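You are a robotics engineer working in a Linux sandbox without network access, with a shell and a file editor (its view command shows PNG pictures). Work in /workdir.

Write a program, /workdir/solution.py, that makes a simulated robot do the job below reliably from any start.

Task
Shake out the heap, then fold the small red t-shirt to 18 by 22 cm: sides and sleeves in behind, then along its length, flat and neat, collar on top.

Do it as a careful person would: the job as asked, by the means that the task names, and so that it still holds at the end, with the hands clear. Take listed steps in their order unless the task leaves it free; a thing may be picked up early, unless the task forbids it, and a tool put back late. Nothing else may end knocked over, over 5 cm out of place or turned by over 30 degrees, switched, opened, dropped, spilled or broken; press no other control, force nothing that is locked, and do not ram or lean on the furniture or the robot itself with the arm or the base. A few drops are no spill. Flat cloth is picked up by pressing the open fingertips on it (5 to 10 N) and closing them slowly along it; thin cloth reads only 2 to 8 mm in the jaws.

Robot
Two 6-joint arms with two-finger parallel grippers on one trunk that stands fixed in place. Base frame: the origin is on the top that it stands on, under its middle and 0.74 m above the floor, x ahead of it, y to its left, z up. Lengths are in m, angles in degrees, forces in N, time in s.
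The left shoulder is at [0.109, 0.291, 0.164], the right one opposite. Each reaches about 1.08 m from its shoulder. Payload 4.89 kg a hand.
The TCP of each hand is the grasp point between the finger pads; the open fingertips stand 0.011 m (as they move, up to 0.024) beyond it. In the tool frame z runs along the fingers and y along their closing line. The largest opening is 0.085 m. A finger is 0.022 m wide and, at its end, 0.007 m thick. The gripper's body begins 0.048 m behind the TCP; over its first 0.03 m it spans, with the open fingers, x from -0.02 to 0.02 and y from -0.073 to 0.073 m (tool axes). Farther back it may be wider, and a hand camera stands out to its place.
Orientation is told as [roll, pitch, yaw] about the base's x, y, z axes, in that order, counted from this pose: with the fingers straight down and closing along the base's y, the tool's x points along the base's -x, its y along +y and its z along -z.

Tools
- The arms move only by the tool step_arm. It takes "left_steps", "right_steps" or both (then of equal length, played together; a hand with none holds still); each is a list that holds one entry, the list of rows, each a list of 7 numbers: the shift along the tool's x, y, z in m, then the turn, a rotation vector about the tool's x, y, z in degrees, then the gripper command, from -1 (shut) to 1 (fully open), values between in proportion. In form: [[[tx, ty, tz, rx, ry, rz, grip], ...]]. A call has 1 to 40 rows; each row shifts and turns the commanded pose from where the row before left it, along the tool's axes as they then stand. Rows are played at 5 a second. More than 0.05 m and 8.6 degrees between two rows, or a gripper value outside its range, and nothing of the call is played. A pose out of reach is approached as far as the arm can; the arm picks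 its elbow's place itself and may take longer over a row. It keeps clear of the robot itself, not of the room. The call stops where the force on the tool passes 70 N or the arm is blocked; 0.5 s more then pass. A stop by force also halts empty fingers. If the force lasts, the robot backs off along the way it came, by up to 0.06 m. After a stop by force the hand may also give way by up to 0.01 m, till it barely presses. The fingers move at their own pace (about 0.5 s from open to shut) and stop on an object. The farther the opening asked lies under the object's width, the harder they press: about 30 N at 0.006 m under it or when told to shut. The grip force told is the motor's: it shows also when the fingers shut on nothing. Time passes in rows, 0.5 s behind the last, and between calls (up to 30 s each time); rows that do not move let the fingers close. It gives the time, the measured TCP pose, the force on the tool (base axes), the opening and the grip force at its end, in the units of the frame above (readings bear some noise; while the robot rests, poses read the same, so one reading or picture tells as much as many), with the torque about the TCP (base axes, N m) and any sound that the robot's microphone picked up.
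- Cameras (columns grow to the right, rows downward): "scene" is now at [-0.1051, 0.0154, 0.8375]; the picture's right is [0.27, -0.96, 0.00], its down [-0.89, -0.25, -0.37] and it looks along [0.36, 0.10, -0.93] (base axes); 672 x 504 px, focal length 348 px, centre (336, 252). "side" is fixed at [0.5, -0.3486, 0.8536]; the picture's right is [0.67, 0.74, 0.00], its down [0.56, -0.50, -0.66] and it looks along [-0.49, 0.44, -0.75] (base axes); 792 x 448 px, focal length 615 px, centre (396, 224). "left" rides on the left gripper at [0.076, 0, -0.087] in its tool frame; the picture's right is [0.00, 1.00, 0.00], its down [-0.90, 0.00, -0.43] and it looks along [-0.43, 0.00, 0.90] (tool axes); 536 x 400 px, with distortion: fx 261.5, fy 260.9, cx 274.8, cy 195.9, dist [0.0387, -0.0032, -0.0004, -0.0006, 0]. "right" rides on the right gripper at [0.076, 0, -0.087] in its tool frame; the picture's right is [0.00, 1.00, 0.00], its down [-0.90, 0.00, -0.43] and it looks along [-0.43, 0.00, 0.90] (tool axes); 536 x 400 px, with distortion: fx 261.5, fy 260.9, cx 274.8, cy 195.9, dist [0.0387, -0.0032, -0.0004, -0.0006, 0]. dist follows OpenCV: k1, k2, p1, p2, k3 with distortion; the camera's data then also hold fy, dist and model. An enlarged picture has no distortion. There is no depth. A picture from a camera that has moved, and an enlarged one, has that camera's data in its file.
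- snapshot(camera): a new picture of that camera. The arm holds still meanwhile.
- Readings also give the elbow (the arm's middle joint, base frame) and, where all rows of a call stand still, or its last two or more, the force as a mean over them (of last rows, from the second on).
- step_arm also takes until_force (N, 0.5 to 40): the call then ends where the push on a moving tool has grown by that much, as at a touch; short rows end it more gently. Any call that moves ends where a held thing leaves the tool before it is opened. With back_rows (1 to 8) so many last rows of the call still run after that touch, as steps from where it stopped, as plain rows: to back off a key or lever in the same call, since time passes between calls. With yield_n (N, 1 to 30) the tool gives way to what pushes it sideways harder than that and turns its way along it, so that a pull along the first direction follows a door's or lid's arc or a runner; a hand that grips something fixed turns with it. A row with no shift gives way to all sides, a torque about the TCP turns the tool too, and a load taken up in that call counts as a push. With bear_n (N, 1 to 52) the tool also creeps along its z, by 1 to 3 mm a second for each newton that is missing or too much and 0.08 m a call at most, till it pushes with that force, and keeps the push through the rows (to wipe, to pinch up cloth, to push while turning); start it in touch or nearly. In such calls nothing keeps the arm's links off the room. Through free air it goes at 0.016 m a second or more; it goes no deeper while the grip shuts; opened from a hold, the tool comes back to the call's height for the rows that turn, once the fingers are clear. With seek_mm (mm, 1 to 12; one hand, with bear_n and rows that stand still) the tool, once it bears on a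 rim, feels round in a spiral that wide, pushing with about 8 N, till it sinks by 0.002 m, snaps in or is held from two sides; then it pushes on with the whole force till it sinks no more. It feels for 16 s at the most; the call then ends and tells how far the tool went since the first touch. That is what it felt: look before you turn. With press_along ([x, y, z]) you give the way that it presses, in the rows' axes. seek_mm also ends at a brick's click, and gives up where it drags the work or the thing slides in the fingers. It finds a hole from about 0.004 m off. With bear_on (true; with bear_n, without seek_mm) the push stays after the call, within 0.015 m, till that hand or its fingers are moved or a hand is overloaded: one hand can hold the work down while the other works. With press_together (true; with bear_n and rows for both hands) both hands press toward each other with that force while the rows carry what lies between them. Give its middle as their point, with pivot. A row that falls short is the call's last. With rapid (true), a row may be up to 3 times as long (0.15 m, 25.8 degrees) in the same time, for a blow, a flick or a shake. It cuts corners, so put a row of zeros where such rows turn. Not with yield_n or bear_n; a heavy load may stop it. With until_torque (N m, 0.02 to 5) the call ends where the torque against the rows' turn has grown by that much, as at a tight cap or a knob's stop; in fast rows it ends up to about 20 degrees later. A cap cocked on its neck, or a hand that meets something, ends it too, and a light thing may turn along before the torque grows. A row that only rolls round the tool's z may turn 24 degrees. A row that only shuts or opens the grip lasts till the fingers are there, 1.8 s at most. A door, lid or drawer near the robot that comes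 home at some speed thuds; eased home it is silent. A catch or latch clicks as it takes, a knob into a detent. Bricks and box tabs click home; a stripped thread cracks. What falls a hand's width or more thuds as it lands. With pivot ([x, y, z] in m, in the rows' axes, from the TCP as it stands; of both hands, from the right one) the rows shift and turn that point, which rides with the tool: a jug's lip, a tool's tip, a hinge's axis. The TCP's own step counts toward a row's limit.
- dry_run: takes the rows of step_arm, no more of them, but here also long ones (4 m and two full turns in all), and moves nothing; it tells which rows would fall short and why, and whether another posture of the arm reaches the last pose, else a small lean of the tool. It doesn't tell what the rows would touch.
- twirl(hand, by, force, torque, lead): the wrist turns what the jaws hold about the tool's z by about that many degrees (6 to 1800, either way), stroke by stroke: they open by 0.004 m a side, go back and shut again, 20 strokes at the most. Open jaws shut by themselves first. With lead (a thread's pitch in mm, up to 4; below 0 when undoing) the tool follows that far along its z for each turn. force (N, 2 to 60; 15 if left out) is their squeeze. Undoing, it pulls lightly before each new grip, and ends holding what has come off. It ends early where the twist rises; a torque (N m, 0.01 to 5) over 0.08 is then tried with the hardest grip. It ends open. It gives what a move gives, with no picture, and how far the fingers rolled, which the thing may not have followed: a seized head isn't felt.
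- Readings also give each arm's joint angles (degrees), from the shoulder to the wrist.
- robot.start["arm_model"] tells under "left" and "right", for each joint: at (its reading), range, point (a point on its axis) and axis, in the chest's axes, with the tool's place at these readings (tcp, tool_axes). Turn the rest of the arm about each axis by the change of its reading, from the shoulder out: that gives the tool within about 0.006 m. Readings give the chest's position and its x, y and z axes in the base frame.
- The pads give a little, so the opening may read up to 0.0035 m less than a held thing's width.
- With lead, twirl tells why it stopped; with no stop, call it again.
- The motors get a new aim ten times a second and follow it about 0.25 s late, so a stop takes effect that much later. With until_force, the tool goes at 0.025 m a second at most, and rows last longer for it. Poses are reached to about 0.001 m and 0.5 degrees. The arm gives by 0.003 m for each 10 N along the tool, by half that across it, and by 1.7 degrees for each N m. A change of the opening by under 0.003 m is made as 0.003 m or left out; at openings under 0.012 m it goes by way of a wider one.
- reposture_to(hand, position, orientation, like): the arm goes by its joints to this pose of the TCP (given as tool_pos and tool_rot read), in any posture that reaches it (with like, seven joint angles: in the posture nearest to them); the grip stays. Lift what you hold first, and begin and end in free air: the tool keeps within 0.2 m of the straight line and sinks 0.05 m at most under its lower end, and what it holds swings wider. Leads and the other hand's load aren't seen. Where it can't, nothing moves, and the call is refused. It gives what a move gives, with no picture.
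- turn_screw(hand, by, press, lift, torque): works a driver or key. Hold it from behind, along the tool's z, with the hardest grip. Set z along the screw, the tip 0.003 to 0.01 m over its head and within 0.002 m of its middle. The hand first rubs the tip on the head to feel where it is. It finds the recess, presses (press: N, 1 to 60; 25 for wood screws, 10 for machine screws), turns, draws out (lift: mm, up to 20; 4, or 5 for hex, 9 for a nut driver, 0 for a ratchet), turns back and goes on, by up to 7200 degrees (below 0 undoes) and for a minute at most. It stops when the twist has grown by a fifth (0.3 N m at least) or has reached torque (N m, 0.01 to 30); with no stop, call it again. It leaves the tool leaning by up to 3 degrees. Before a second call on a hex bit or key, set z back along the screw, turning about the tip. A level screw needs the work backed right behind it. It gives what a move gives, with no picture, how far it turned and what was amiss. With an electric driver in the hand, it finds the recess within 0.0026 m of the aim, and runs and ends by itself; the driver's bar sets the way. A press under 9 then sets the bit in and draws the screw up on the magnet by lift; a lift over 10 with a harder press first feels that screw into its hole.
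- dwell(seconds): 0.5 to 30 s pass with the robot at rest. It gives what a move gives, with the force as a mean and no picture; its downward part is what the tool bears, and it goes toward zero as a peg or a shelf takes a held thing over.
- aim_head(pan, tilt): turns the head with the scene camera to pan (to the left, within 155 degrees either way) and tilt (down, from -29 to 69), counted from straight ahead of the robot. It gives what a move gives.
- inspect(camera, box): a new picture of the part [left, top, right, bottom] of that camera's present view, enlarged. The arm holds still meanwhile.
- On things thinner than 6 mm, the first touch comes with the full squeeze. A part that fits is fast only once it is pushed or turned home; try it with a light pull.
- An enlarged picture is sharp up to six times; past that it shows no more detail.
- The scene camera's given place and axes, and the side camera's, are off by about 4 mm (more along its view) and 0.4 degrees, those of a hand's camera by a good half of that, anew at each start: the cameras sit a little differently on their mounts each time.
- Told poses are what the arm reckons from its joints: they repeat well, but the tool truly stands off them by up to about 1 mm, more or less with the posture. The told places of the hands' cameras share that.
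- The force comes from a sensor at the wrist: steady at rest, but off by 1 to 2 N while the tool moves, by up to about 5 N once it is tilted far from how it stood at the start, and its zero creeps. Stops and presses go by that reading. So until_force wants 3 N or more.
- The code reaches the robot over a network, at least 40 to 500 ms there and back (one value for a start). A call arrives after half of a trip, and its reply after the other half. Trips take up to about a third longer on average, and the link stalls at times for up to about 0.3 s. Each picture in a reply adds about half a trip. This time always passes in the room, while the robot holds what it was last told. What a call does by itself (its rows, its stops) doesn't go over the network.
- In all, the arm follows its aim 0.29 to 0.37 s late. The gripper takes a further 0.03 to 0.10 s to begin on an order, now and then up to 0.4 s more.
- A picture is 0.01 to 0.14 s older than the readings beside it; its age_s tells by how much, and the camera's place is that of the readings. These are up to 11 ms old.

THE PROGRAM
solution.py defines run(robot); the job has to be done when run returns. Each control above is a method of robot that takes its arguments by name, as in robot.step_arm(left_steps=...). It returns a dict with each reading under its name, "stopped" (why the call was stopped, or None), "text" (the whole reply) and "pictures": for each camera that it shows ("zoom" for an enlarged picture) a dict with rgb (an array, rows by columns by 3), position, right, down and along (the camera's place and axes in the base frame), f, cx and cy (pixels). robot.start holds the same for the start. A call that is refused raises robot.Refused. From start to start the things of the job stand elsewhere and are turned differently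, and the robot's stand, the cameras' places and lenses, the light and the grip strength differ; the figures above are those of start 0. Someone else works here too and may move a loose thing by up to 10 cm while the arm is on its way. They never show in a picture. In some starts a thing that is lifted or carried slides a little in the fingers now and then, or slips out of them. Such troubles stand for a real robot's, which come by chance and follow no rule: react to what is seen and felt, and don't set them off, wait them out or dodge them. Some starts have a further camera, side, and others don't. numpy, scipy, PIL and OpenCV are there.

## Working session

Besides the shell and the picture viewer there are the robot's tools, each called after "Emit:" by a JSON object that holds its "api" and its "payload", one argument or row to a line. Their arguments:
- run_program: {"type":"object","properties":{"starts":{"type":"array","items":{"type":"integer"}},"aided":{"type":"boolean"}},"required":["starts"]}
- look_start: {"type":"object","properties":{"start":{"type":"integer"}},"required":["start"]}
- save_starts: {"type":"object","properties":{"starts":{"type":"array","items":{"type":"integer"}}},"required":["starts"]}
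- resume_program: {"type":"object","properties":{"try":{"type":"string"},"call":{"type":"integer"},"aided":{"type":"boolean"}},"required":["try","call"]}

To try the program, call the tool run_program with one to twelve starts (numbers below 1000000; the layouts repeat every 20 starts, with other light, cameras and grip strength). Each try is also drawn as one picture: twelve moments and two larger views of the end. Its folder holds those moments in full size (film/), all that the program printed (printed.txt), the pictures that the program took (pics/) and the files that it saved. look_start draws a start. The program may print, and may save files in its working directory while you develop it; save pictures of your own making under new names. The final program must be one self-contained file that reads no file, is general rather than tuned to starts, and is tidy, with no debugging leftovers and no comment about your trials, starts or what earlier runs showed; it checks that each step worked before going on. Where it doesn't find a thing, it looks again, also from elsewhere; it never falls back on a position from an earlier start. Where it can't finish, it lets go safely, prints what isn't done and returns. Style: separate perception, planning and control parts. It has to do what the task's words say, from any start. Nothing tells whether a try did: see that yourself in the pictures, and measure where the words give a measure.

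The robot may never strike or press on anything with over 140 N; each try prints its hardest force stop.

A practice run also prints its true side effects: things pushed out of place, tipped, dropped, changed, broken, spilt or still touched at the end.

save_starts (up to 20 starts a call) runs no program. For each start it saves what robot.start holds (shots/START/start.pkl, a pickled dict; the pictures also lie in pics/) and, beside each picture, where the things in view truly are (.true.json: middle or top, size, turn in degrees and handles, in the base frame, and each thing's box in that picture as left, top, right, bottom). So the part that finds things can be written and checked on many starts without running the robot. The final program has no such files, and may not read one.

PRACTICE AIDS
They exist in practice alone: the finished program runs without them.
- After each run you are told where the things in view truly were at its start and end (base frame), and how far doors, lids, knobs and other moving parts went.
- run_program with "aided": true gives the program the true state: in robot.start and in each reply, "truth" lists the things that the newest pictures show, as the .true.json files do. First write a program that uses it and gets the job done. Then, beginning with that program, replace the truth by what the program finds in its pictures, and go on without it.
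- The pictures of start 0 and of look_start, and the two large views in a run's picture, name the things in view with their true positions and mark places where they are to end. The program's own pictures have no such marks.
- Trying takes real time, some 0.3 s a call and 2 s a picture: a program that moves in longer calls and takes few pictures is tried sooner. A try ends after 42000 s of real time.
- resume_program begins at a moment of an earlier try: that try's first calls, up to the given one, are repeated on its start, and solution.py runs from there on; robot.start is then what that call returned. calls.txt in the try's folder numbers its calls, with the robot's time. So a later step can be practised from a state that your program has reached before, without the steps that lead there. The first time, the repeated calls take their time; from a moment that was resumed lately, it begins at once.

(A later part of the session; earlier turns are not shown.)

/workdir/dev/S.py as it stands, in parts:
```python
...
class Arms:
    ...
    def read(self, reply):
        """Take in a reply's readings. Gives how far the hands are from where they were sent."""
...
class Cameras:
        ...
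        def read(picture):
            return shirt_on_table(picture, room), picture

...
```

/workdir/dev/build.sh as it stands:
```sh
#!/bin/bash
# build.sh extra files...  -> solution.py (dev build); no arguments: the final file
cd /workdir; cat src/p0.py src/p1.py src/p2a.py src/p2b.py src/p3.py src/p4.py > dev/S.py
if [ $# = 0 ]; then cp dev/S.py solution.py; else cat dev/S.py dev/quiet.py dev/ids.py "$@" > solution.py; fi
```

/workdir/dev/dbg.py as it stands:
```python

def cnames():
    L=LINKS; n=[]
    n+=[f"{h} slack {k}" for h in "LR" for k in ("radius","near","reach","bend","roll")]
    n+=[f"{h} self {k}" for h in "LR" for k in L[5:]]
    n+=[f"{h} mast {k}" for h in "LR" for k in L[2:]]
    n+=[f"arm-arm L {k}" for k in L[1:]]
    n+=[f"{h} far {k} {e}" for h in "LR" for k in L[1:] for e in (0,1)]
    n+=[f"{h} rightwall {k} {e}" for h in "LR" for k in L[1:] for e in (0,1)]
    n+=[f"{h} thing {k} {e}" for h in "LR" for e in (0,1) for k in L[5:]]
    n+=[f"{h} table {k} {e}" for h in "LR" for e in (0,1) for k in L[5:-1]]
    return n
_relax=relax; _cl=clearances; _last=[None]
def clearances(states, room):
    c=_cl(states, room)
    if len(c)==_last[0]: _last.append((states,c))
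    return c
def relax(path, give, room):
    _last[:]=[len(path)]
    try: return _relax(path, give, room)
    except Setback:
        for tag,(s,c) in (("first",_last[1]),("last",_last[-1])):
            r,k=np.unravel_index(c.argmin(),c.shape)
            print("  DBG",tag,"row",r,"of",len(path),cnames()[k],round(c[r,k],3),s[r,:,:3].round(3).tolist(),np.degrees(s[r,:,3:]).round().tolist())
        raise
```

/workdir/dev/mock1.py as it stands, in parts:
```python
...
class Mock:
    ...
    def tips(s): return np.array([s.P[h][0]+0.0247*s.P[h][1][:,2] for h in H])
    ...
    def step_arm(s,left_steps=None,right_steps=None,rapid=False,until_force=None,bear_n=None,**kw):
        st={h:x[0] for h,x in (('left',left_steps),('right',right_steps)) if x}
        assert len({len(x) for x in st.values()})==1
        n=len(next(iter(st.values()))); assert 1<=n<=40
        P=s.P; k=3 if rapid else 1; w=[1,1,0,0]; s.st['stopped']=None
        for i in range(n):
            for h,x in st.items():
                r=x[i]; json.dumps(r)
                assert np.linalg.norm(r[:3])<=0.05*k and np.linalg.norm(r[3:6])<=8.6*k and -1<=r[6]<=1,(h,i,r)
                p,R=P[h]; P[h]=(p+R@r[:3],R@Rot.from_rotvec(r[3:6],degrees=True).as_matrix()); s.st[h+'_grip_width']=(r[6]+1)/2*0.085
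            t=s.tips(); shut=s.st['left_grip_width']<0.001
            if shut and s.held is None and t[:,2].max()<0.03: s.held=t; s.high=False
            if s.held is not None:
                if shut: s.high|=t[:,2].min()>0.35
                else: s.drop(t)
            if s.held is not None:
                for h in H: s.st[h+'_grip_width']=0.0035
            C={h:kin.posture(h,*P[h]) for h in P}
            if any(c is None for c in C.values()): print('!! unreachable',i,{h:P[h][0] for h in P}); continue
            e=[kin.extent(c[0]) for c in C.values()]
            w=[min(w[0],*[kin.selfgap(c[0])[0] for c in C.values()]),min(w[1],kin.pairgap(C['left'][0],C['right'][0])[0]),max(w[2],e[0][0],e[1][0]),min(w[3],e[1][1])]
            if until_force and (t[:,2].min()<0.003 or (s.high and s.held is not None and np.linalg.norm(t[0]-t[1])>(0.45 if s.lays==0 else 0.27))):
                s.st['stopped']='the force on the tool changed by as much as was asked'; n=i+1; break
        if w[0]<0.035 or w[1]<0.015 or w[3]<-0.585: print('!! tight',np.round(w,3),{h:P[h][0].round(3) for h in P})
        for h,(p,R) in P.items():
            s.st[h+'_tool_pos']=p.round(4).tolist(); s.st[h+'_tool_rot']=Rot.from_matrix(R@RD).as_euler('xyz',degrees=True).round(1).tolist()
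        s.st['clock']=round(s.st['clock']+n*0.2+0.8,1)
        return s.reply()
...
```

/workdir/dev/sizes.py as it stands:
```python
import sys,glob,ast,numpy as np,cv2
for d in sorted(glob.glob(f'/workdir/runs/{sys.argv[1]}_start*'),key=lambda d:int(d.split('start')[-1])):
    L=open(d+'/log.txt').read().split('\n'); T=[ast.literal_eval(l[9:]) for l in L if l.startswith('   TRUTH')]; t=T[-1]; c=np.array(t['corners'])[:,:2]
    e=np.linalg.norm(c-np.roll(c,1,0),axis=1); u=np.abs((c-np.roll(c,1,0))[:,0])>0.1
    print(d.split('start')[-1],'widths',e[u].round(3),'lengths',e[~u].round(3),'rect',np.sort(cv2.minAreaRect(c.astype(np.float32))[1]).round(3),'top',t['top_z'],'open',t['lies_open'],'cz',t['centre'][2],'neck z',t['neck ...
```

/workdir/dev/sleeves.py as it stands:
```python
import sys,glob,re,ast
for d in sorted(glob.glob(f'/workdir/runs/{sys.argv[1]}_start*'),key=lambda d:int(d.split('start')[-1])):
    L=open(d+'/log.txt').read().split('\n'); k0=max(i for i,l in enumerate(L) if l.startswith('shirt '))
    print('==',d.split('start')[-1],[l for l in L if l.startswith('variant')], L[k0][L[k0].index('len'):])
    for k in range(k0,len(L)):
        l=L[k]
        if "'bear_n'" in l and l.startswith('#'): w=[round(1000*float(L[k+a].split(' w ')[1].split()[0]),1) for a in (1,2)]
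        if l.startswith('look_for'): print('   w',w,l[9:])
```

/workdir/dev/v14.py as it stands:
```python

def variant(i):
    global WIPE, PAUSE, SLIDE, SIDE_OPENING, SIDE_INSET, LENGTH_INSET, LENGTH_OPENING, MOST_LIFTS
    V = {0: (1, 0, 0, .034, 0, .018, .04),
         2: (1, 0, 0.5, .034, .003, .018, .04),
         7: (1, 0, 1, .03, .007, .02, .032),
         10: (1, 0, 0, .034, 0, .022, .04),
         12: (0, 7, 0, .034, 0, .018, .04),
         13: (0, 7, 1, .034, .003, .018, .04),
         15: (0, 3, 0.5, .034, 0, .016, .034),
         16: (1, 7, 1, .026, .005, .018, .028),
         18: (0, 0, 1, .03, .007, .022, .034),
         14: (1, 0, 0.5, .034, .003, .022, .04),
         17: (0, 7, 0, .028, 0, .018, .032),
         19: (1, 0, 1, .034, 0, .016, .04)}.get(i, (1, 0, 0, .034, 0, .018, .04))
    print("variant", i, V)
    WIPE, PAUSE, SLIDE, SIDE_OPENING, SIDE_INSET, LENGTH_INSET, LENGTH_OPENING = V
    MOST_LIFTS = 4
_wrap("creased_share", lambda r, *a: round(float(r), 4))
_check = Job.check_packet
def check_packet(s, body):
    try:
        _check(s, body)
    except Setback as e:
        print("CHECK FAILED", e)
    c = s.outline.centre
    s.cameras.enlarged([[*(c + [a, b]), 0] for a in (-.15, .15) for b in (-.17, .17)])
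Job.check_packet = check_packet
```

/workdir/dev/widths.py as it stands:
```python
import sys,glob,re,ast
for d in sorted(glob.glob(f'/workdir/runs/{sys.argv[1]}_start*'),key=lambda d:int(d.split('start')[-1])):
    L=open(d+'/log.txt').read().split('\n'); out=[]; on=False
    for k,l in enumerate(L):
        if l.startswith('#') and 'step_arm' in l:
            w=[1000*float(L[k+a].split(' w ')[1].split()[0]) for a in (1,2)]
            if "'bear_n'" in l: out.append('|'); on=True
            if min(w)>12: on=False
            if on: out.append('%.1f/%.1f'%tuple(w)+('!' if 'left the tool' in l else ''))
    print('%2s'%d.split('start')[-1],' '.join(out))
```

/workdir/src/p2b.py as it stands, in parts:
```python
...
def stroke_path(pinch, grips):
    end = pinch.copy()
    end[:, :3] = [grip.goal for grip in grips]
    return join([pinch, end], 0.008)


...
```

```bash
cd /workdir; python3 - <<'E'
s=open('dev/mock1.py').read()
s=s.replace("P=s.P; k=3 if rapid else 1;","P=s.P; t0=s.tips(); was_open=s.st['left_grip_width']>0.01; k=3 if rapid else 1;")
s=s.replace("if shut and s.held is None and t[:,2].max()<0.03: s.held=t;","if shut and was_open and bear_n and s.held is None and t[:,2].max()<0.03: s.held=t0;")
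open('dev/mock1.py','w').write(s)
E
cat > dev/mk.sh <<'E'
#!/bin/bash
# mk.sh "starts face0" "starts face1" [pattern]
export OMP_NUM_THREADS=1; P=${3:-'Trying\|Setback\|folded\|FAILED\|Not done'}
(cd /tmp/m0; rm -f log.txt; FACE=0 python3 /workdir/dev/mock1.py $1; grep "$P" log.txt) > /tmp/o0 2>&1 &
(cd /tmp/m1; rm -f log.txt; FACE=1 python3 /workdir/dev/mock1.py $2; grep "$P" log.txt) > /tmp/o1 2>&1; wait; cat /tmp/o0 /tmp/o1 | cut -c1-260
E
chmod +x dev/mk.sh; dev/mk.sh "0 2 7 10 12 13" "14 15 16 17 18 19"; grep -A16 "smooth" /tmp/m0/log.txt | head -40 | cut -c1-250
```

```text
== mock 0 clock 143.6
== mock 2 clock 143.0
== mock 7 clock 142.0
== mock 10 clock 142.8
== mock 12 clock 132.8
== mock 13 clock 134.0
The shirt is folded to 17.1 by 23.8 cm
The shirt is folded to 17.1 by 23.6 cm
The shirt is folded to 16.8 by 23.3 cm
The shirt is folded to 17.1 by 23.8 cm
The shirt is folded to 17.3 by 23.9 cm
The shirt is folded to 16.8 by 23.4 cm
== mock 14 clock 181.8
== mock 15 clock 167.8
== mock 16 clock 188.0
== mock 17 clock 172.0
== mock 18 clock 169.0
== mock 19 clock 179.8
The shirt is folded to 17.0 by 23.7 cm
The shirt is folded to 17.0 by 23.5 cm
The shirt is folded to 16.7 by 23.2 cm
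The shirt is folded to 17.1 by 23.6 cm
The shirt is folded to 16.7 by 23.3 cm
The shirt is folded to 16.9 by 23.5 cm
shirt hem open down smooth [ 0.312 -0.174] [-0.018  1.   ] len 0.427 area 0.1320 [[0.312, 0.209], [0.31, -0.213]]
plan_pinch ([[0.1174, 0.1335], [0.4993, 0.1391]], [[0.0, 0.0, -89.0], [0.0, 0.0, -89.0]], 'end', [[0.117, 0.134, 0.0], [0.499, 0.139, 0.0]], [[0.081, 0.141], [0.531, 0.149]], 'lean', np.float64(0.0)) cpu 0.0
#35 step_arm 15 {} real 0 clock 74.4 
      l [0.1179, 0.1329, 0.1147] [0.0, 0.0, -88.8] F [0.0, 0.0, 0.0] w 0.0 0.2
      r [0.4984, 0.1392, 0.1146] [-0.1, 0.0, -88.8] F [0.0, 0.0, 0.0] w 0.0 0.1
#36 snapshot  {'camera': 'left'} real 0 clock None 
#37 snapshot  {'camera': 'right'} real 0 clock None 
cloth_shift ([0.0, 0.001], 0.966) cpu 0.0
#38 step_arm 3 {} real 0 clock 75.8 
      l [0.1174, 0.1345, 0.0497] [0.0, 0.0, -88.8] F [0.0, 0.0, 0.0] w 0.0 0.2
      r [0.4992, 0.1402, 0.0497] [-0.1, 0.0, -88.8] F [0.0, 0.0, 0.0] w 0.0 0.1
#39 step_arm 6 {'until_force': 4} real 0 clock 77.6 the force on the tool changed by as much as was asked
      l [0.1174, 0.1346, 0.0256] [0.0, 0.0, -88.8] F [0.0, 0.0, 0.0] w 0.0 0.2
      r [0.4993, 0.1401, 0.0255] [-0.1, 0.0, -88.8] F [0.0, 0.0, 0.0] w 0.0 0.1
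#40 step_arm 6 {'bear_n': 4} real 0 clock 79.6 
      l [0.0813, 0.142, 0.0256] [0.0, 0.0, -88.8] F [0.0, 0.0, 0.0] w 0.0 0.2
      r [0.5313, 0.1505, 0.0254] [-0.1, 0.0, -88.8] F [0.0, 0.0, 0.0] w 0.0 0.1
--
shirt hem open down smooth [ 0.312 -0.174] [-0.018  1.   ] len 0.427 area 0.1320 [[0.312, 0.209], [0.31, -0.213]]
plan_pinch ([[0.1114, 0.1337], [0.1708, -0.1608]], [[0.0, 0.0, -89.0], [0.0, -7.0, -89.0]], 'end', [[0.299, 0.137, 0.012], [0.25, -0.159, 0.012]], [[0.324, 0.138], [0.275, -0.159]], 'lean', np.float64(18.0)) cpu 0.0
plan_pinch ([[0.5053, 0.1395], [0.4542, -0.1557]], [[0.0, 0.0, -89.0], [0.0, 0.0, -89.0]], 'end', [[0.311, 0.136, 0.012], [0.373, -0.157, 0.012]], [[0.286, 0.135], [0.348, -0.158]], 'lean', np.float64(0.0)) cpu 0.0
plan_pinch ([[0.1114, 0.1337], [0.1708, -0.1608]], [[0.0, 0.0, -89.0], [0.0, -7.0, -89.0]], 'end', [[0.299, 0.137, 0.012], [0.25, -0.159, 0.012]], [[0.324, 0.138], [0.275, -0.159]], 'lean', np.float64(18.0)) cpu 0.0
#43 step_arm 14 {} real 0 clock 87.6 
      l [0.1119, 0.1331, 0.1147] [0.0, 0.0, -88.8] F [0.0, 0.0, 0.0] w 0.034 0.2
      r [0.1777, -0.1541, 0.1129] [-17.8, -17.4, -88.8] F [0.0, 0.0, 0.0] w 0.034 0.1
#44 snapshot  {'camera': 'left'} real 0 clock None 
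#45 snapshot  {'camera': 'right'} real 0 clock None 
cloth_shift ([0.001, 0.001], 0.969) cpu 0.0
#46 step_arm 3 {} real 0 clock 89.0 
      l [0.1124, 0.1347, 0.0497] [0.0, 0.0, -88.8] F [0.0, 0.0, 0.0] w 0.034 0.2
      r [0.1716, -0.1569, 0.0495] [-0.1, -6.8, -88.8] F [0.0, 0.0, 0.0] w 0.034 0.1
#47 step_arm 6 {'until_force': 4} real 0 clock 90.8 the force on the tool changed by as much as was asked
      l [0.1124, 0.1347, 0.0255] [0.0, 0.0, -88.8] F [0.0, 0.0, 0.0] w 0.034 0.2
      r [0.1717, -0.1568, 0.0254] [-0.1, -6.8, -88.8] F [0.0, 0.0, 0.0] w 0.034 0.1
#48 step_arm 6 {'bear_n': 6} real 0 clock 92.8 
--
shirt hem open down smooth [ 0.329 -0.155] [-0.043  0.999] len 0.427 area 0.1325 [[0.311, 0.21], [0.314, -0.216]]
plan_pinch ([[0.1253, 0.1477], [0.5106, 0.166]], [[0.0, 0.0, -88.0], [0.0, 0.0, -88.0]], 'end', [[0.125, 0.148, 0.0], [0.511, 0.166, 0.0]], [[0.09, 0.155], [0.54, 0.173]], 'lean', np.float64(2.0)) cpu 0.0
#35 step_arm 15 {} real 0 clock 74.4 
      l [0.1249, 0.1482, 0.1147] [0.0, 0.1, -87.6] F [0.0, 0.0, 0.0] w 0.0 0.0
```

```bash
cd /workdir; sed -i 's/    return join(\[pinch, end\], 0.008)/    return join([pinch, pinch, end], 0.008)/' src/p2b.py; sed -i "s/'lean', np.float64/'lean', /" dev/log.py; dev/build.sh dev/tap.py dev/dbg.py dev/log.py dev/v14.py; dev/mk.sh "0" "19"
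```

```text
== mock 0 clock 143.8
The shirt is folded to 17.1 by 23.8 cm
== mock 19 clock 180.0
The shirt is folded to 16.9 by 23.5 cm
```

Emit:
{"api": "run_program", "payload": {
  "starts": [0,2,7,10,12,13,14,15,16,17,18,19],
  "aided": true
}}

```text
start 0: the program ran to its end; ended at 176 s after 79 calls; force stops 0; side effects: none; picture: runs/014_start0/film.png
truly, at the start (base frame, m): small red t-shirt middle [0.188, 0.07, 0.032], its own corners (two of the hem, then the upper outer ends) [[0.109, 0.066, 0.001], [0.181, 0.075, 0.001], [0.237, -0.028, 0.001], [0.133, 0.147, 0.001]], the middle of its top edge [0.272, 0.048, 0.005], 20% lying open; welcome sign middle [0.567, -0.114, 0.025], turned -90.0 degrees
truly, at the end (base frame, m): small red t-shirt middle [0.3, -0.091, 0.015], its own corners (two of the hem, then the upper outer ends) [[0.324, -0.196, 0.008], [0.284, -0.189, 0.008], [0.25, -0.089, 0.009], [0.347, -0.058, 0.009]], the middle of its top edge [0.302, -0.195, 0.008], 26% lying open; ironing basket middle [0.41, -0.398, 0.045], turned -1.0 degrees; welcome sign middle [0.567, -0.114, 0.025], turned -90.0 degrees

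start 2: the program ran to its end; ended at 153 s after 71 calls; force stops 0; side effects: none; picture: runs/014_start2/film.png
truly, at the start (base frame, m): small red t-shirt middle [0.238, 0.07, 0.032], its own corners (two of the hem, then the upper outer ends) [[0.159, 0.066, 0.001], [0.231, 0.075, 0.001], [0.287, -0.028, 0.001], [0.183, 0.147, 0.001]], the middle of its top edge [0.322, 0.048, 0.005], 20% lying open; welcome sign middle [0.617, -0.114, 0.025], turned -90.0 degrees
truly, at the end (base frame, m): small red t-shirt middle [0.361, -0.085, 0.013], its own corners (two of the hem, then the upper outer ends) [[0.379, -0.197, 0.017], [0.318, -0.202, 0.016], [0.41, -0.075, 0.023], [0.38, -0.113, 0.007]], the middle of its top edge [0.344, -0.175, 0.009], 28% lying open; ironing basket middle [0.454, -0.409, 0.045], turned 0.0 degrees; welcome sign middle [0.617, -0.114, 0.025], turned -90.0 degrees

start 7: the program ran to its end; ended at 234 s after 98 calls; force stops 0; side effects: none; picture: runs/014_start7/film.png
truly, at the start (base frame, m): small red t-shirt middle [0.238, 0.07, 0.032], its own corners (two of the hem, then the upper outer ends) [[0.159, 0.066, 0.001], [0.231, 0.075, 0.001], [0.287, -0.028, 0.001], [0.183, 0.147, 0.001]], the middle of its top edge [0.322, 0.048, 0.005], 20% lying open; welcome sign middle [0.617, -0.114, 0.025], turned -90.0 degrees
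truly, at the end (base frame, m): small red t-shirt middle [0.372, -0.076, 0.014], its own corners (two of the hem, then the upper outer ends) [[0.392, -0.188, 0.019], [0.339, -0.187, 0.017], [0.419, -0.071, 0.013], [0.379, -0.071, 0.006]], the middle of its top edge [0.351, -0.17, 0.016], 27% lying open; ironing basket middle [0.524, -0.415, 0.045], turned -1.0 degrees; welcome sign middle [0.617, -0.114, 0.025], turned -90.0 degrees

start 10: the program ran to its end; ended at 212 s after 79 calls; force stops 0; side effects: none; picture: runs/014_start10/film.png
truly, at the start (base frame, m): small red t-shirt middle [0.288, 0.07, 0.032], its own corners (two of the hem, then the upper outer ends) [[0.209, 0.065, 0.001], [0.281, 0.074, 0.001], [0.337, -0.028, 0.001], [0.233, 0.147, 0.001]], the middle of its top edge [0.372, 0.048, 0.005], 20% lying open; welcome sign middle [0.667, -0.114, 0.025], turned -90.0 degrees; ironing basket middle [0.567, -0.411, 0.045], turned 0.0 degrees
truly, at the end (base frame, m): small red t-shirt middle [0.373, -0.096, 0.014], its own corners (two of the hem, then the upper outer ends) [[0.395, -0.203, 0.012], [0.341, -0.193, 0.011], [0.426, -0.105, 0.026], [0.406, -0.103, 0.011]], the middle of its top edge [0.372, -0.197, 0.007], 26% lying open; ironing basket middle [0.567, -0.411, 0.045], turned 0.0 degrees; welcome sign middle [0.667, -0.114, 0.025], turned -90.0 degrees

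start 12: the program ran to its end; ended at 174 s after 73 calls; force stops 0; side effects: none; picture: runs/014_start12/film.png
truly, at the start (base frame, m): small red t-shirt middle [0.238, 0.07, 0.032], its own corners (two of the hem, then the upper outer ends) [[0.159, 0.066, 0.001], [0.231, 0.075, 0.001], [0.287, -0.028, 0.001], [0.183, 0.147, 0.001]], the middle of its top edge [0.322, 0.048, 0.005], 20% lying open; welcome sign middle [0.617, -0.114, 0.025], turned -90.0 degrees
truly, at the end (base frame, m): small red t-shirt middle [0.376, -0.073, 0.014], its own corners (two of the hem, then the upper outer ends) [[0.404, -0.179, 0.023], [0.349, -0.187, 0.017], [0.416, -0.064, 0.023], [0.415, -0.03, 0.013]], the middle of its top edge [0.351, -0.177, 0.017], 28% lying open; ironing basket middle [0.51, -0.402, 0.045], turned -1.0 degrees; welcome sign middle [0.617, -0.114, 0.025], turned -90.0 degrees

start 13: the program ran to its end; ended at 157 s after 73 calls; force stops 0; side effects: none; picture: runs/014_start13/film.png
truly, at the start (base frame, m): small red t-shirt middle [0.188, 0.07, 0.032], its own corners (two of the hem, then the upper outer ends) [[0.109, 0.066, 0.001], [0.181, 0.075, 0.001], [0.237, -0.028, 0.001], [0.133, 0.147, 0.001]], the middle of its top edge [0.272, 0.048, 0.005], 20% lying open; welcome sign middle [0.567, -0.114, 0.025], turned -90.0 degrees
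truly, at the end (base frame, m): small red t-shirt middle [0.307, -0.098, 0.013], its own corners (two of the hem, then the upper outer ends) [[0.333, -0.204, 0.009], [0.276, -0.2, 0.014], [0.262, -0.086, 0.022], [0.35, -0.106, 0.014]], the middle of its top edge [0.307, -0.197, 0.015], 26% lying open; ironing basket middle [0.467, -0.411, 0.045], turned 0.0 degrees; welcome sign middle [0.567, -0.114, 0.025], turned -90.0 degrees

start 14: the program ran to its end; ended at 235 s after 94 calls; force stops 0; side effects: none; picture: runs/014_start14/film.png
truly, at the start (base frame, m): small red t-shirt middle [0.182, 0.002, 0.032], its own corners (two of the hem, then the upper outer ends) [[0.261, 0.006, 0.001], [0.189, -0.003, 0.001], [0.133, 0.1, 0.001], [0.237, -0.075, 0.001]], the middle of its top edge [0.098, 0.024, 0.005], 20% lying open; welcome sign middle [0.567, -0.164, 0.025], turned -90.0 degrees; ironing basket middle [0.425, -0.457, 0.045], turned -3.0 degrees
truly, at the end (base frame, m): small red t-shirt middle [0.339, -0.076, 0.014], its own corners (two of the hem, then the upper outer ends) [[0.43, -0.18, 0.015], [0.315, -0.184, 0.016], [0.398, -0.065, 0.027], [0.354, -0.07, 0.014]], the middle of its top edge [0.314, -0.169, 0.018], 26% lying open; ironing basket middle [0.425, -0.457, 0.045], turned -3.0 degrees; welcome sign middle [0.567, -0.164, 0.025], turned -90.0 degrees

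start 15: the program ran to its end; ended at 180 s after 80 calls; force stops 0; side effects: none; picture: runs/014_start15/film.png
truly, at the start (base frame, m): small red t-shirt middle [0.238, 0.07, 0.032], its own corners (two of the hem, then the upper outer ends) [[0.159, 0.066, 0.001], [0.231, 0.075, 0.001], [0.287, -0.028, 0.001], [0.183, 0.147, 0.001]], the middle of its top edge [0.322, 0.048, 0.005], 20% lying open; welcome sign middle [0.617, -0.114, 0.025], turned -90.0 degrees
truly, at the end (base frame, m): small red t-shirt middle [0.369, -0.073, 0.014], its own corners (two of the hem, then the upper outer ends) [[0.385, -0.207, 0.016], [0.322, -0.199, 0.012], [0.417, -0.07, 0.02], [0.401, -0.049, 0.007]], the middle of its top edge [0.344, -0.151, 0.009], 29% lying open; ironing basket middle [0.517, -0.405, 0.045], turned -1.0 degrees; welcome sign middle [0.617, -0.114, 0.025], turned -90.0 degrees

start 16: the program ran to its end; ended at 195 s after 90 calls; force stops 0; side effects: none; picture: runs/014_start16/film.png
truly, at the start (base frame, m): small red t-shirt middle [0.238, 0.07, 0.032], its own corners (two of the hem, then the upper outer ends) [[0.159, 0.066, 0.001], [0.231, 0.075, 0.001], [0.287, -0.028, 0.001], [0.183, 0.147, 0.001]], the middle of its top edge [0.322, 0.048, 0.005], 20% lying open; welcome sign middle [0.617, -0.114, 0.025], turned -90.0 degrees
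truly, at the end (base frame, m): small red t-shirt middle [0.38, -0.068, 0.015], its own corners (two of the hem, then the upper outer ends) [[0.441, -0.184, 0.017], [0.344, -0.189, 0.016], [0.423, -0.045, 0.026], [0.432, -0.063, 0.016]], the middle of its top edge [0.384, -0.155, 0.023], 27% lying open; ironing basket middle [0.516, -0.41, 0.045], turned 2.0 degrees; welcome sign middle [0.617, -0.114, 0.025], turned -90.0 degrees

start 17: the program ran to its end; ended at 201 s after 88 calls; force stops 0; side effects: none; picture: runs/014_start17/film.png
truly, at the start (base frame, m): small red t-shirt middle [0.232, 0.052, 0.032], its own corners (two of the hem, then the upper outer ends) [[0.311, 0.056, 0.001], [0.239, 0.047, 0.001], [0.183, 0.15, 0.001], [0.287, -0.025, 0.001]], the middle of its top edge [0.148, 0.074, 0.005], 20% lying open; welcome sign middle [0.617, -0.114, 0.025], turned -90.0 degrees; ironing basket middle [0.515, -0.411, 0.045], turned 0.0 degrees
truly, at the end (base frame, m): small red t-shirt middle [0.36, -0.094, 0.014], its own corners (two of the hem, then the upper outer ends) [[0.389, -0.191, 0.01], [0.34, -0.182, 0.007], [0.415, -0.103, 0.015], [0.368, -0.097, 0.014]], the middle of its top edge [0.357, -0.197, 0.024], 27% lying open; ironing basket middle [0.515, -0.411, 0.045], turned 0.0 degrees; welcome sign middle [0.617, -0.114, 0.025], turned -90.0 degrees

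start 18: the program ran to its end; ended at 174 s after 71 calls; force stops 0; side effects: none; picture: runs/014_start18/film.png
truly, at the start (base frame, m): small red t-shirt middle [0.238, 0.07, 0.032], its own corners (two of the hem, then the upper outer ends) [[0.159, 0.066, 0.001], [0.231, 0.075, 0.001], [0.287, -0.028, 0.001], [0.183, 0.147, 0.001]], the middle of its top edge [0.322, 0.048, 0.005], 20% lying open; welcome sign middle [0.617, -0.114, 0.025], turned -90.0 degrees
truly, at the end (base frame, m): small red t-shirt middle [0.354, -0.072, 0.014], its own corners (two of the hem, then the upper outer ends) [[0.391, -0.176, 0.025], [0.332, -0.189, 0.018], [0.381, -0.065, 0.031], [0.392, -0.042, 0.021]], the middle of its top edge [0.367, -0.159, 0.013], 27% lying open; ironing basket middle [0.475, -0.403, 0.045], turned -2.0 degrees; welcome sign middle [0.617, -0.114, 0.025], turned -90.0 degrees

start 19: the program ran to its end; ended at 255 s after 103 calls; force stops 0; side effects: none; picture: runs/014_start19/film.png
truly, at the start (base frame, m): small red t-shirt middle [0.182, 0.002, 0.032], its own corners (two of the hem, then the upper outer ends) [[0.261, 0.006, 0.001], [0.189, -0.003, 0.001], [0.133, 0.1, 0.001], [0.237, -0.075, 0.001]], the middle of its top edge [0.098, 0.024, 0.005], 20% lying open; welcome sign middle [0.567, -0.164, 0.025], turned -90.0 degrees; ironing basket middle [0.451, -0.457, 0.045], turned 1.0 degrees
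truly, at the end (base frame, m): small red t-shirt middle [0.324, -0.059, 0.013], its own corners (two of the hem, then the upper outer ends) [[0.396, -0.187, 0.026], [0.295, -0.191, 0.018], [0.381, -0.043, 0.023], [0.314, -0.052, 0.014]], the middle of its top edge [0.313, -0.135, 0.01], 29% lying open; ironing basket middle [0.451, -0.457, 0.045], turned 1.0 degrees; welcome sign middle [0.567, -0.164, 0.025], turned -90.0 degrees
```

```bash
cd /workdir; python3 dev/sizes.py 014; python3 dev/sleeves.py 014; python3 dev/widths.py 014; grep "Trying\|Setback\|FAILED\|creased" runs/014_*/log.txt; python3 dev/stage.py 014 0,2,7,10,12,13,14,15,16,17,18,19 "packet_size" 0 4 0.0009 "(0.17,0.53,-0.26,0.12)"
```

```text
0 widths [0.172 0.176] lengths [0.204 0.206] rect [0.176 0.206] top 0.041 open 0.26 cz 0.015 neck z 0.008 ['[0.1962, 0.2152, 0.9147]']
2 widths [0.177 0.182] lengths [0.215 0.215] rect [0.182 0.215] top 0.034 open 0.28 cz 0.013 neck z 0.009 ['[0.1934, 0.2241, 0.9696]']
7 widths [0.163 0.179] lengths [0.212 0.211] rect [0.179 0.211] top 0.04 open 0.27 cz 0.014 neck z 0.016 ['[0.2064, 0.2194, 0.9363]']
10 widths [0.178 0.179] lengths [0.203 0.197] rect [0.179 0.203] top 0.037 open 0.26 cz 0.014 neck z 0.007 ['[0.2016, 0.2179, 0.9394]']
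12 widths [0.176 0.187] lengths [0.212 0.198] rect [0.187 0.212] top 0.053 open 0.28 cz 0.014 neck z 0.017 ['[0.2145, 0.2175, 0.9282]']
13 widths [0.183 0.175] lengths [0.205 0.208] rect [0.183 0.208] top 0.036 open 0.26 cz 0.013 neck z 0.015 ['[0.1919, 0.2143, 0.9673]']
14 widths [0.178 0.176] lengths [0.204 0.203] rect [0.178 0.205] top 0.044 open 0.26 cz 0.014 neck z 0.018 ['[0.1935, 0.2085, 0.9807]']
15 widths [0.178 0.176] lengths [0.227 0.229] rect [0.178 0.23 ] top 0.041 open 0.29 cz 0.014 neck z 0.009 ['[0.1978, 0.2359, 0.97] c']
16 widths [0.177 0.173] lengths [0.217 0.211] rect [0.177 0.217] top 0.047 open 0.27 cz 0.015 neck z 0.023 ['[0.1905, 0.2232, 0.9698]']
17 widths [0.166 0.188] lengths [0.205 0.21 ] rect [0.188 0.21 ] top 0.049 open 0.27 cz 0.014 neck z 0.024 ['[0.1995, 0.2144, 0.9501]']
18 widths [0.171 0.176] lengths [0.216 0.218] rect [0.176 0.218] top 0.043 open 0.27 cz 0.014 neck z 0.013 ['[0.1929, 0.2205, 0.9418]']
19 widths [0.181 0.176] lengths [0.219 0.227] rect [0.181 0.231] top 0.04 open 0.29 cz 0.013 neck z 0.01 ['[0.1948, 0.2335, 0.9445]']
== 0 ['variant 0 (1, 0, 0, 0.034, 0, 0.018, 0.04)'] len 0.425 area 0.1422 [[0.305, 0.214], [0.312, -0.246]]
   w [5.2, 3.0] misfit 0.0041 moved [-0.     0.006] turn -0.4 edges [87, 89, 90, 88, 86] [159, 159, 159, 192, 236] along [-0.006 -0.005  0.419  0.428]
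   w [8.1, 2.2] misfit 0.0039 moved [-0.002 -0.01 ] turn 0.6 edges [85, 88, 88, 85, 82] [93, 94, 92, 92, 92] along [-0.009 -0.006  0.423  0.431]
   w [4.4, 3.0] misfit 0.0092 moved [-0.004 -0.001] turn -0.4 edges [85, 90, 91] [93, 92, 97] along [-0.     0.006  0.216  0.217]
== 2 ['variant 2 (1, 0, 0.5, 0.034, 0.003, 0.018, 0.04)'] len 0.436 area 0.1443 [[0.334, 0.235], [0.332, -0.237]]
   w [3.6, 2.4] misfit 0.0038 moved [-0.001  0.003] turn -1.4 edges [91, 90, 87, 86, 85] [160, 158, 156, 153, 231] along [-0.005 -0.002  0.427  0.435]
   w [2.8, 3.2] misfit 0.0024 moved [-0.001 -0.001] turn -0.1 edges [85, 87, 86, 86, 86] [93, 93, 93, 94, 97] along [-0.007 -0.003  0.428  0.435]
   w [2.4, 3.6] misfit 0.0057 moved [-0.003  0.003] turn -4.8 edges [87, 91, 93] [93, 100, 97] along [-0.     0.003  0.223  0.224]
== 7 ['variant 7 (1, 0, 1, 0.03, 0.007, 0.02, 0.032)'] len 0.437 area 0.1480 [[0.323, 0.244], [0.317, -0.244]]
   w [3.6, 3.6] misfit 0.0047 moved [-0.001 -0.003] turn -0.9 edges [85, 89, 87, 86, 82] [162, 160, 158, 156, 230] along [-0.005 -0.002  0.429  0.437]
   w [2.7, 3.6] misfit 0.0020 moved [-0.     0.001] turn -0.3 edges [84, 89, 87, 86, 83] [89, 96, 99, 95, 95] along [-0.006 -0.003  0.431  0.438]
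   w [3.3, 0.0] misfit 0.0022 moved [-0.004 -0.   ] turn -0.1 edges [84, 89, 89, 87, 84] [88, 95, 100, 98, 97] along [-0.002  0.001  0.429  0.437]
   w [2.4, 0.0] misfit 0.0008 moved [ 0.003 -0.   ] turn -0.1 edges [85, 88, 88, 88, 84] [88, 95, 99, 97, 97] along [-0.002  0.001  0.43   0.437]
   w [6.9, 2.1] misfit 0.0067 moved [-0.007 -0.002] turn -2.0 edges [87, 95, 95] [89, 100, 106] along [0.005 0.008 0.227 0.229]
== 10 ['variant 10 (1, 0, 0, 0.034, 0, 0.022, 0.04)'] len 0.436 area 0.1482 [[0.323, 0.249], [0.321, -0.243]]
   w [7.9, 2.6] misfit 0.0031 moved [-0.003  0.006] turn -0.6 edges [88, 90, 89, 88, 89] [159, 159, 159, 158, 233] along [-0.004 -0.004  0.429  0.438]
   w [2.6, 2.6] misfit 0.0023 moved [-0.003 -0.007] turn 0.3 edges [85, 88, 87, 87, 87] [96, 92, 92, 91, 93] along [-0.005 -0.003  0.431  0.439]
   w [4.0, 2.6] misfit 0.0103 moved [-0.005 -0.005] turn -3.5 edges [92, 95, 98] [109, 101, 98] along [0.006 0.01  0.22  0.222]
== 12 ['variant 12 (0, 7, 0, 0.034, 0, 0.018, 0.04)'] len 0.442 area 0.1462 [[0.332, 0.245], [0.328, -0.208]]
   w [2.4, 2.4] misfit 0.0060 moved [-0.003  0.004] turn -1.1 edges [81, 85, 85, 85, 85] [158, 155, 155, 153, 204] along [-0.004  0.     0.432  0.44 ]
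   w [2.7, 2.7] misfit 0.0021 moved [-0.003 -0.011] turn 1.4 edges [79, 85, 86, 87, 87] [96, 98, 99, 99, 101] along [-0.008 -0.002  0.433  0.441]
   w [1.9, 2.7] misfit 0.0101 moved [0.003 0.005] turn -3.9 edges [84, 92, 99] [98, 110, 111] along [0.002 0.006 0.225 0.227]
== 13 ['variant 13 (0, 7, 1, 0.034, 0.003, 0.018, 0.04)'] len 0.440 area 0.1463 [[0.363, 0.188], [0.336, -0.245]]
   w [4.1, 2.4] misfit 0.0033 moved [-0.     0.001] turn -0.9 edges [91, 91, 89, 88, 86] [165, 162, 160, 158, 239] along [-0.006 -0.002  0.43   0.439]
   w [3.2, 2.8] misfit 0.0014 moved [-0.001 -0.006] turn 1.1 edges [92, 92, 89, 87, 84] [94, 92, 91, 92, 91] along [-0.006 -0.003  0.432  0.441]
   w [4.8, 4.8] misfit 0.0071 moved [-0.009  0.001] turn -0.3 edges [91, 93, 94] [94, 95, 93] along [0.006 0.007 0.219 0.219]
== 14 ['variant 14 (1, 0, 0.5, 0.034, 0.003, 0.022, 0.04)'] len 0.438 area 0.1500 [[0.321, 0.249], [0.314, -0.228]]
   w [3.8, 3.2] misfit 0.0077 moved [-0.003 -0.004] turn -0.1 edges [81, 83, 82, 80, 80] [157, 158, 159, 160, 207] along [-0.004 -0.001  0.429  0.44 ]
   w [3.8, 5.1] misfit 0.0035 moved [-0.001 -0.002] turn 0.2 edges [80, 81, 81, 77, 76] [101, 97, 98, 94, 96] along [-0.002 -0.001  0.431  0.441]
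   w [3.8, 3.8] misfit 0.0089 moved [-0.002  0.003] turn -1.4 edges [83, 86, 88] [107, 101, 104] along [0.01  0.012 0.221 0.221]
== 15 ['variant 15 (0, 3, 0.5, 0.034, 0, 0.016, 0.034)'] len 0.434 area 0.1468 [[0.33, 0.244], [0.33, -0.237]]
   w [3.6, 2.4] misfit 0.0046 moved [-0.002  0.001] turn -1.1 edges [86, 87, 87, 87, 86] [158, 158, 156, 154, 231] along [-0.004 -0.002  0.427  0.436]
   w [3.3, 2.7] misfit 0.0016 moved [-0.002 -0.006] turn 0.4 edges [86, 87, 89, 88, 86] [98, 97, 94, 94, 97] along [-0.005 -0.002  0.428  0.436]
   w [0.0, 0.0] misfit 0.0029 moved [ 0.004 -0.   ] turn -0.1 edges [86, 87, 89, 89, 87] [97, 95, 97, 97, 98] along [0.001 0.003 0.424 0.432]
   w [2.1, 7.5] misfit 0.0037 moved [-0.005  0.011] turn -8.9 edges [89, 94, 93] [97, 103, 101] along [-0.001  0.002  0.236  0.237]
== 16 ['variant 16 (1, 7, 1, 0.026, 0.005, 0.018, 0.028)'] len 0.438 area 0.1455 [[0.323, 0.249], [0.315, -0.225]]
   w [1.7, 3.7] misfit 0.0036 moved [-0.002 -0.001] turn -0.6 edges [86, 86, 87, 89, 87] [163, 159, 157, 153, 209] along [-0.006 -0.003  0.429  0.437]
   w [3.1, 2.0] misfit 0.0021 moved [-0.001 -0.   ] turn 0.4 edges [86, 86, 86, 88, 85] [96, 94, 91, 91, 92] along [-0.006 -0.002  0.431  0.439]
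   w [0.0, 2.4] misfit 0.0029 moved [-0. -0.] turn 0.2 edges [87, 86, 87, 87, 87] [97, 94, 93, 93, 95] along [-0.001  0.002  0.425  0.433]
   w [3.1, 2.7] misfit 0.0049 moved [-0.003  0.002] turn -1.3 edges [86, 90, 92] [97, 95, 97] along [0.004 0.007 0.229 0.229]
== 17 ['variant 17 (0, 7, 0, 0.028, 0, 0.018, 0.032)'] len 0.435 area 0.1471 [[0.33, 0.244], [0.32, -0.236]]
   w [2.5, 6.4] misfit 0.0029 moved [-0.002  0.   ] turn 0.1 edges [84, 91, 91, 91, 91] [157, 159, 159, 200, 230] along [-0.006 -0.004  0.425  0.435]
   w [3.1, 2.8] misfit 0.0016 moved [-0.002 -0.004] turn 0.4 edges [83, 90, 91, 91, 91] [92, 91, 92, 93, 95] along [-0.007 -0.004  0.428  0.437]
   w [6.7, 2.5] misfit 0.0087 moved [-0.002 -0.003] turn 0.8 edges [86, 94, 98] [91, 98, 100] along [0.006 0.008 0.221 0.221]
== 18 ['variant 18 (0, 0, 1, 0.03, 0.007, 0.022, 0.034)'] len 0.438 area 0.1411 [[0.341, 0.227], [0.322, -0.22]]
   w [2.4, 3.5] misfit 0.0034 moved [-0.002 -0.004] turn -0.1 edges [86, 88, 88, 88, 86] [159, 155, 153, 152, 211] along [-0.003 -0.     0.43   0.439]
   w [4.4, 4.4] misfit 0.0025 moved [-0.001 -0.001] turn 0.6 edges [84, 86, 86, 86, 84] [89, 91, 93, 90, 90] along [-0.003 -0.001  0.431  0.44 ]
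   w [4.4, 4.4] misfit 0.0056 moved [-0.005 -0.   ] turn -0.2 edges [85, 89, 89] [91, 90, 95] along [0.005 0.007 0.225 0.225]
== 19 ['variant 19 (1, 0, 1, 0.034, 0, 0.016, 0.04)'] len 0.431 area 0.1460 [[0.32, 0.251], [0.304, -0.23]]
   w [4.3, 3.6] misfit 0.0041 moved [-0.002 -0.001] turn -0.5 edges [85, 84, 84, 84, 85] [160, 162, 161, 194, 210] along [-0.008 -0.003  0.423  0.433]
   w [5.8, 5.0] misfit 0.0018 moved [0.001 0.002] turn -0.1 edges [84, 84, 82, 83, 83] [96, 93, 95, 94, 95] along [-0.009 -0.004  0.423  0.433]
   w [0.7, 3.6] misfit 0.0036 moved [-0.001  0.   ] turn -0.2 edges [85, 85, 85, 83, 82] [97, 95, 96, 96, 95] along [-0.003  0.001  0.416  0.425]
   w [2.9, 4.7] misfit 0.0045 moved [-0.001 -0.   ] turn -1.1 edges [87, 87, 90] [90, 103, 101] along [-0.002  0.001  0.235  0.236]
 0 | 3.3/4.4 3.3/4.4 3.3/4.4 3.3/4.4 3.3/4.4 | 3.3/3.3 3.0/3.3 3.0/3.3 3.0/3.3 3.0/3.3 | 0.0/0.0 0.0/0.0 | 5.2/3.0 2.2/3.0 2.2/3.0 | 8.1/2.2 2.2/2.2 2.2/2.2 | 4.4/3.0 4.4/3.0 4.4/3.0
 2 | 3.2/4.0 3.2/4.0 3.2/4.0 3.2/4.0 3.2/4.0 | 2.8/3.2 2.8/3.2 2.8/3.2 2.8/3.2 2.8/3.2 | 3.6/2.4 3.6/2.4 3.6/2.4 | 2.8/3.2 2.8/3.2 2.8/3.2 | 2.4/3.6 2.4/3.2 2.4/3.2
 7 | 3.6/3.6 3.6/3.6 3.6/3.6 3.6/3.6 3.6/3.6 | 3.3/3.6 3.3/3.6 3.3/3.6 3.3/3.6 3.3/3.6 | 0.0/0.0 0.0/0.0 | 3.6/3.6 3.6/3.3 3.6/3.3 | 2.7/3.6 2.7/3.6 2.7/3.6 | 3.3/0.0 | 2.4/0.0 | 6.9/2.1 2.4/2.1 2.7/2.1
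10 | 3.3/3.3 3.3/3.3 3.3/3.3 3.3/3.3 3.3/3.3 | 4.0/3.6 3.6/3.3 3.6/3.3 3.6/3.3 4.0/3.3 | 0.0/0.0 0.0/0.0 | 7.9/2.6 2.6/2.6 2.6/2.6 | 2.6/2.6 2.6/2.6 2.6/2.6 | 4.0/2.6 4.0/2.3 4.0/2.3
12 | 3.2/3.5 3.2/3.5 3.2/3.5 3.2/3.5 3.2/3.5 | 3.2/3.2 3.2/3.2 3.2/3.2 3.2/3.2 3.2/3.2 3.2/3.2 | 2.4/2.4 2.4/2.4 2.4/2.4 | 2.7/2.7 2.7/2.7 2.7/2.7 | 1.9/2.7 1.9/2.7 1.9/2.7
13 | 3.2/3.6 3.2/3.6 3.2/3.6 3.2/3.6 3.2/3.2 | 3.2/3.6 3.2/3.6 3.2/3.6 3.2/3.6 3.2/3.6 3.2/3.6 | 4.1/2.4 4.1/2.4 4.1/2.4 | 3.2/2.8 3.2/2.8 3.2/2.8 | 4.8/4.8 3.6/3.6 3.6/3.6
14 | 4.5/3.5 4.5/3.5 4.5/3.5 4.5/3.5 4.5/3.2 | 3.8/3.5 3.8/3.5 3.8/3.5 3.8/3.5 3.8/3.5 | 3.8/3.5 3.5/3.2 3.5/3.2 3.5/3.2 3.2/3.5 | 0.0/0.0 0.0/0.0 | 3.8/3.2 3.5/3.2 3.5/3.2 | 3.8/5.1 3.8/4.8 3.8/5.1 | 3.8/3.8 3.2/3.5 3.2/3.5
15 | 3.9/3.9 3.6/3.6 3.6/3.6 3.6/3.6 3.9/3.6 | 3.6/3.3 3.6/3.3 3.6/3.3 3.6/3.3 3.6/3.3 | 3.6/2.4 3.6/2.4 3.6/2.4 | 3.3/2.7 3.3/2.7 3.3/2.7 | 0.0/0.0 | 2.1/7.5 2.1/2.1 2.1/2.1
16 | 3.1/3.7 3.1/3.7 3.1/3.7 3.1/3.7 3.1/3.7 | 3.1/3.1 2.7/3.1 2.7/2.7 3.1/2.7 2.7/3.1 2.7/3.1 | 0.0/0.0 0.0/0.0 | 1.7/3.7 1.7/3.7 1.7/3.7 | 3.1/2.0 3.1/2.0 3.1/2.0 | 0.0/2.4 | 3.1/2.7 3.1/2.7 3.1/2.7
17 | 3.6/3.1 3.6/3.1 3.6/3.1 3.6/3.1 3.6/3.1 | 3.1/3.1 3.1/3.1 3.1/3.1 3.1/3.1 3.1/3.1 3.1/3.1 | 3.1/3.6 3.1/3.6 3.1/3.6 3.1/3.6 3.1/3.1 3.1/3.1 | 2.5/6.4 2.5/3.6 2.5/3.6 | 3.1/2.8 3.1/2.8 3.1/2.8 | 6.7/2.5 3.1/2.0 3.1/2.0
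18 | 3.5/5.3 3.5/5.3 3.5/5.3 3.5/5.3 3.5/5.3 | 2.9/4.0 2.9/4.0 2.9/4.0 2.9/4.0 2.9/3.5 | 2.4/3.5 2.4/3.5 2.4/3.5 | 4.4/4.4 4.0/4.0 4.0/4.0 | 4.4/4.4 4.0/3.3 4.0/3.3
19 | 3.6/4.0 3.2/4.0 3.2/4.0 3.2/4.0 3.2/4.0 | 3.6/3.2 3.6/3.2 3.6/3.2 3.6/3.2 3.6/3.2 | 3.6/3.6 3.2/3.6 3.2/3.6 3.2/3.6 3.2/3.2 | 0.0/0.0 0.0/0.0 | 4.3/3.6 4.3/3.6 4.3/3.6 | 5.8/5.0 5.0/5.0 5.0/5.0 | 0.7/3.6 | 2.9/4.7 2.5/4.3 2.5/4.3
runs/014_start0/log.txt:creased_share 0.0 cpu 0.0
runs/014_start10/log.txt:creased_share 0.0002 cpu 0.0
runs/014_start12/log.txt:creased_share 0.0001 cpu 0.0
runs/014_start13/log.txt:creased_share 0.0009 cpu 0.0
runs/014_start14/log.txt:creased_share 0.0 cpu 0.0
runs/014_start15/log.txt:Trying again: a hand has pinched too little cloth
runs/014_start15/log.txt:creased_share 0.0074 cpu 0.0
runs/014_start16/log.txt:Trying again: a hand has pinched too little cloth
runs/014_start16/log.txt:creased_share 0.013 cpu 0.0
runs/014_start17/log.txt:creased_share 0.0 cpu 0.0
runs/014_start18/log.txt:creased_share 0.0003 cpu 0.0
runs/014_start19/log.txt:Trying again: a hand has pinched too little cloth
runs/014_start19/log.txt:creased_share 0.0094 cpu 0.0
runs/014_start2/log.txt:creased_share 0.0002 cpu 0.0
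runs/014_start7/log.txt:Trying again: a hand has pinched too little cloth
runs/014_start7/log.txt:Trying again: a hand has pinched too little cloth
runs/014_start7/log.txt:creased_share 0.001 cpu 0.0
```

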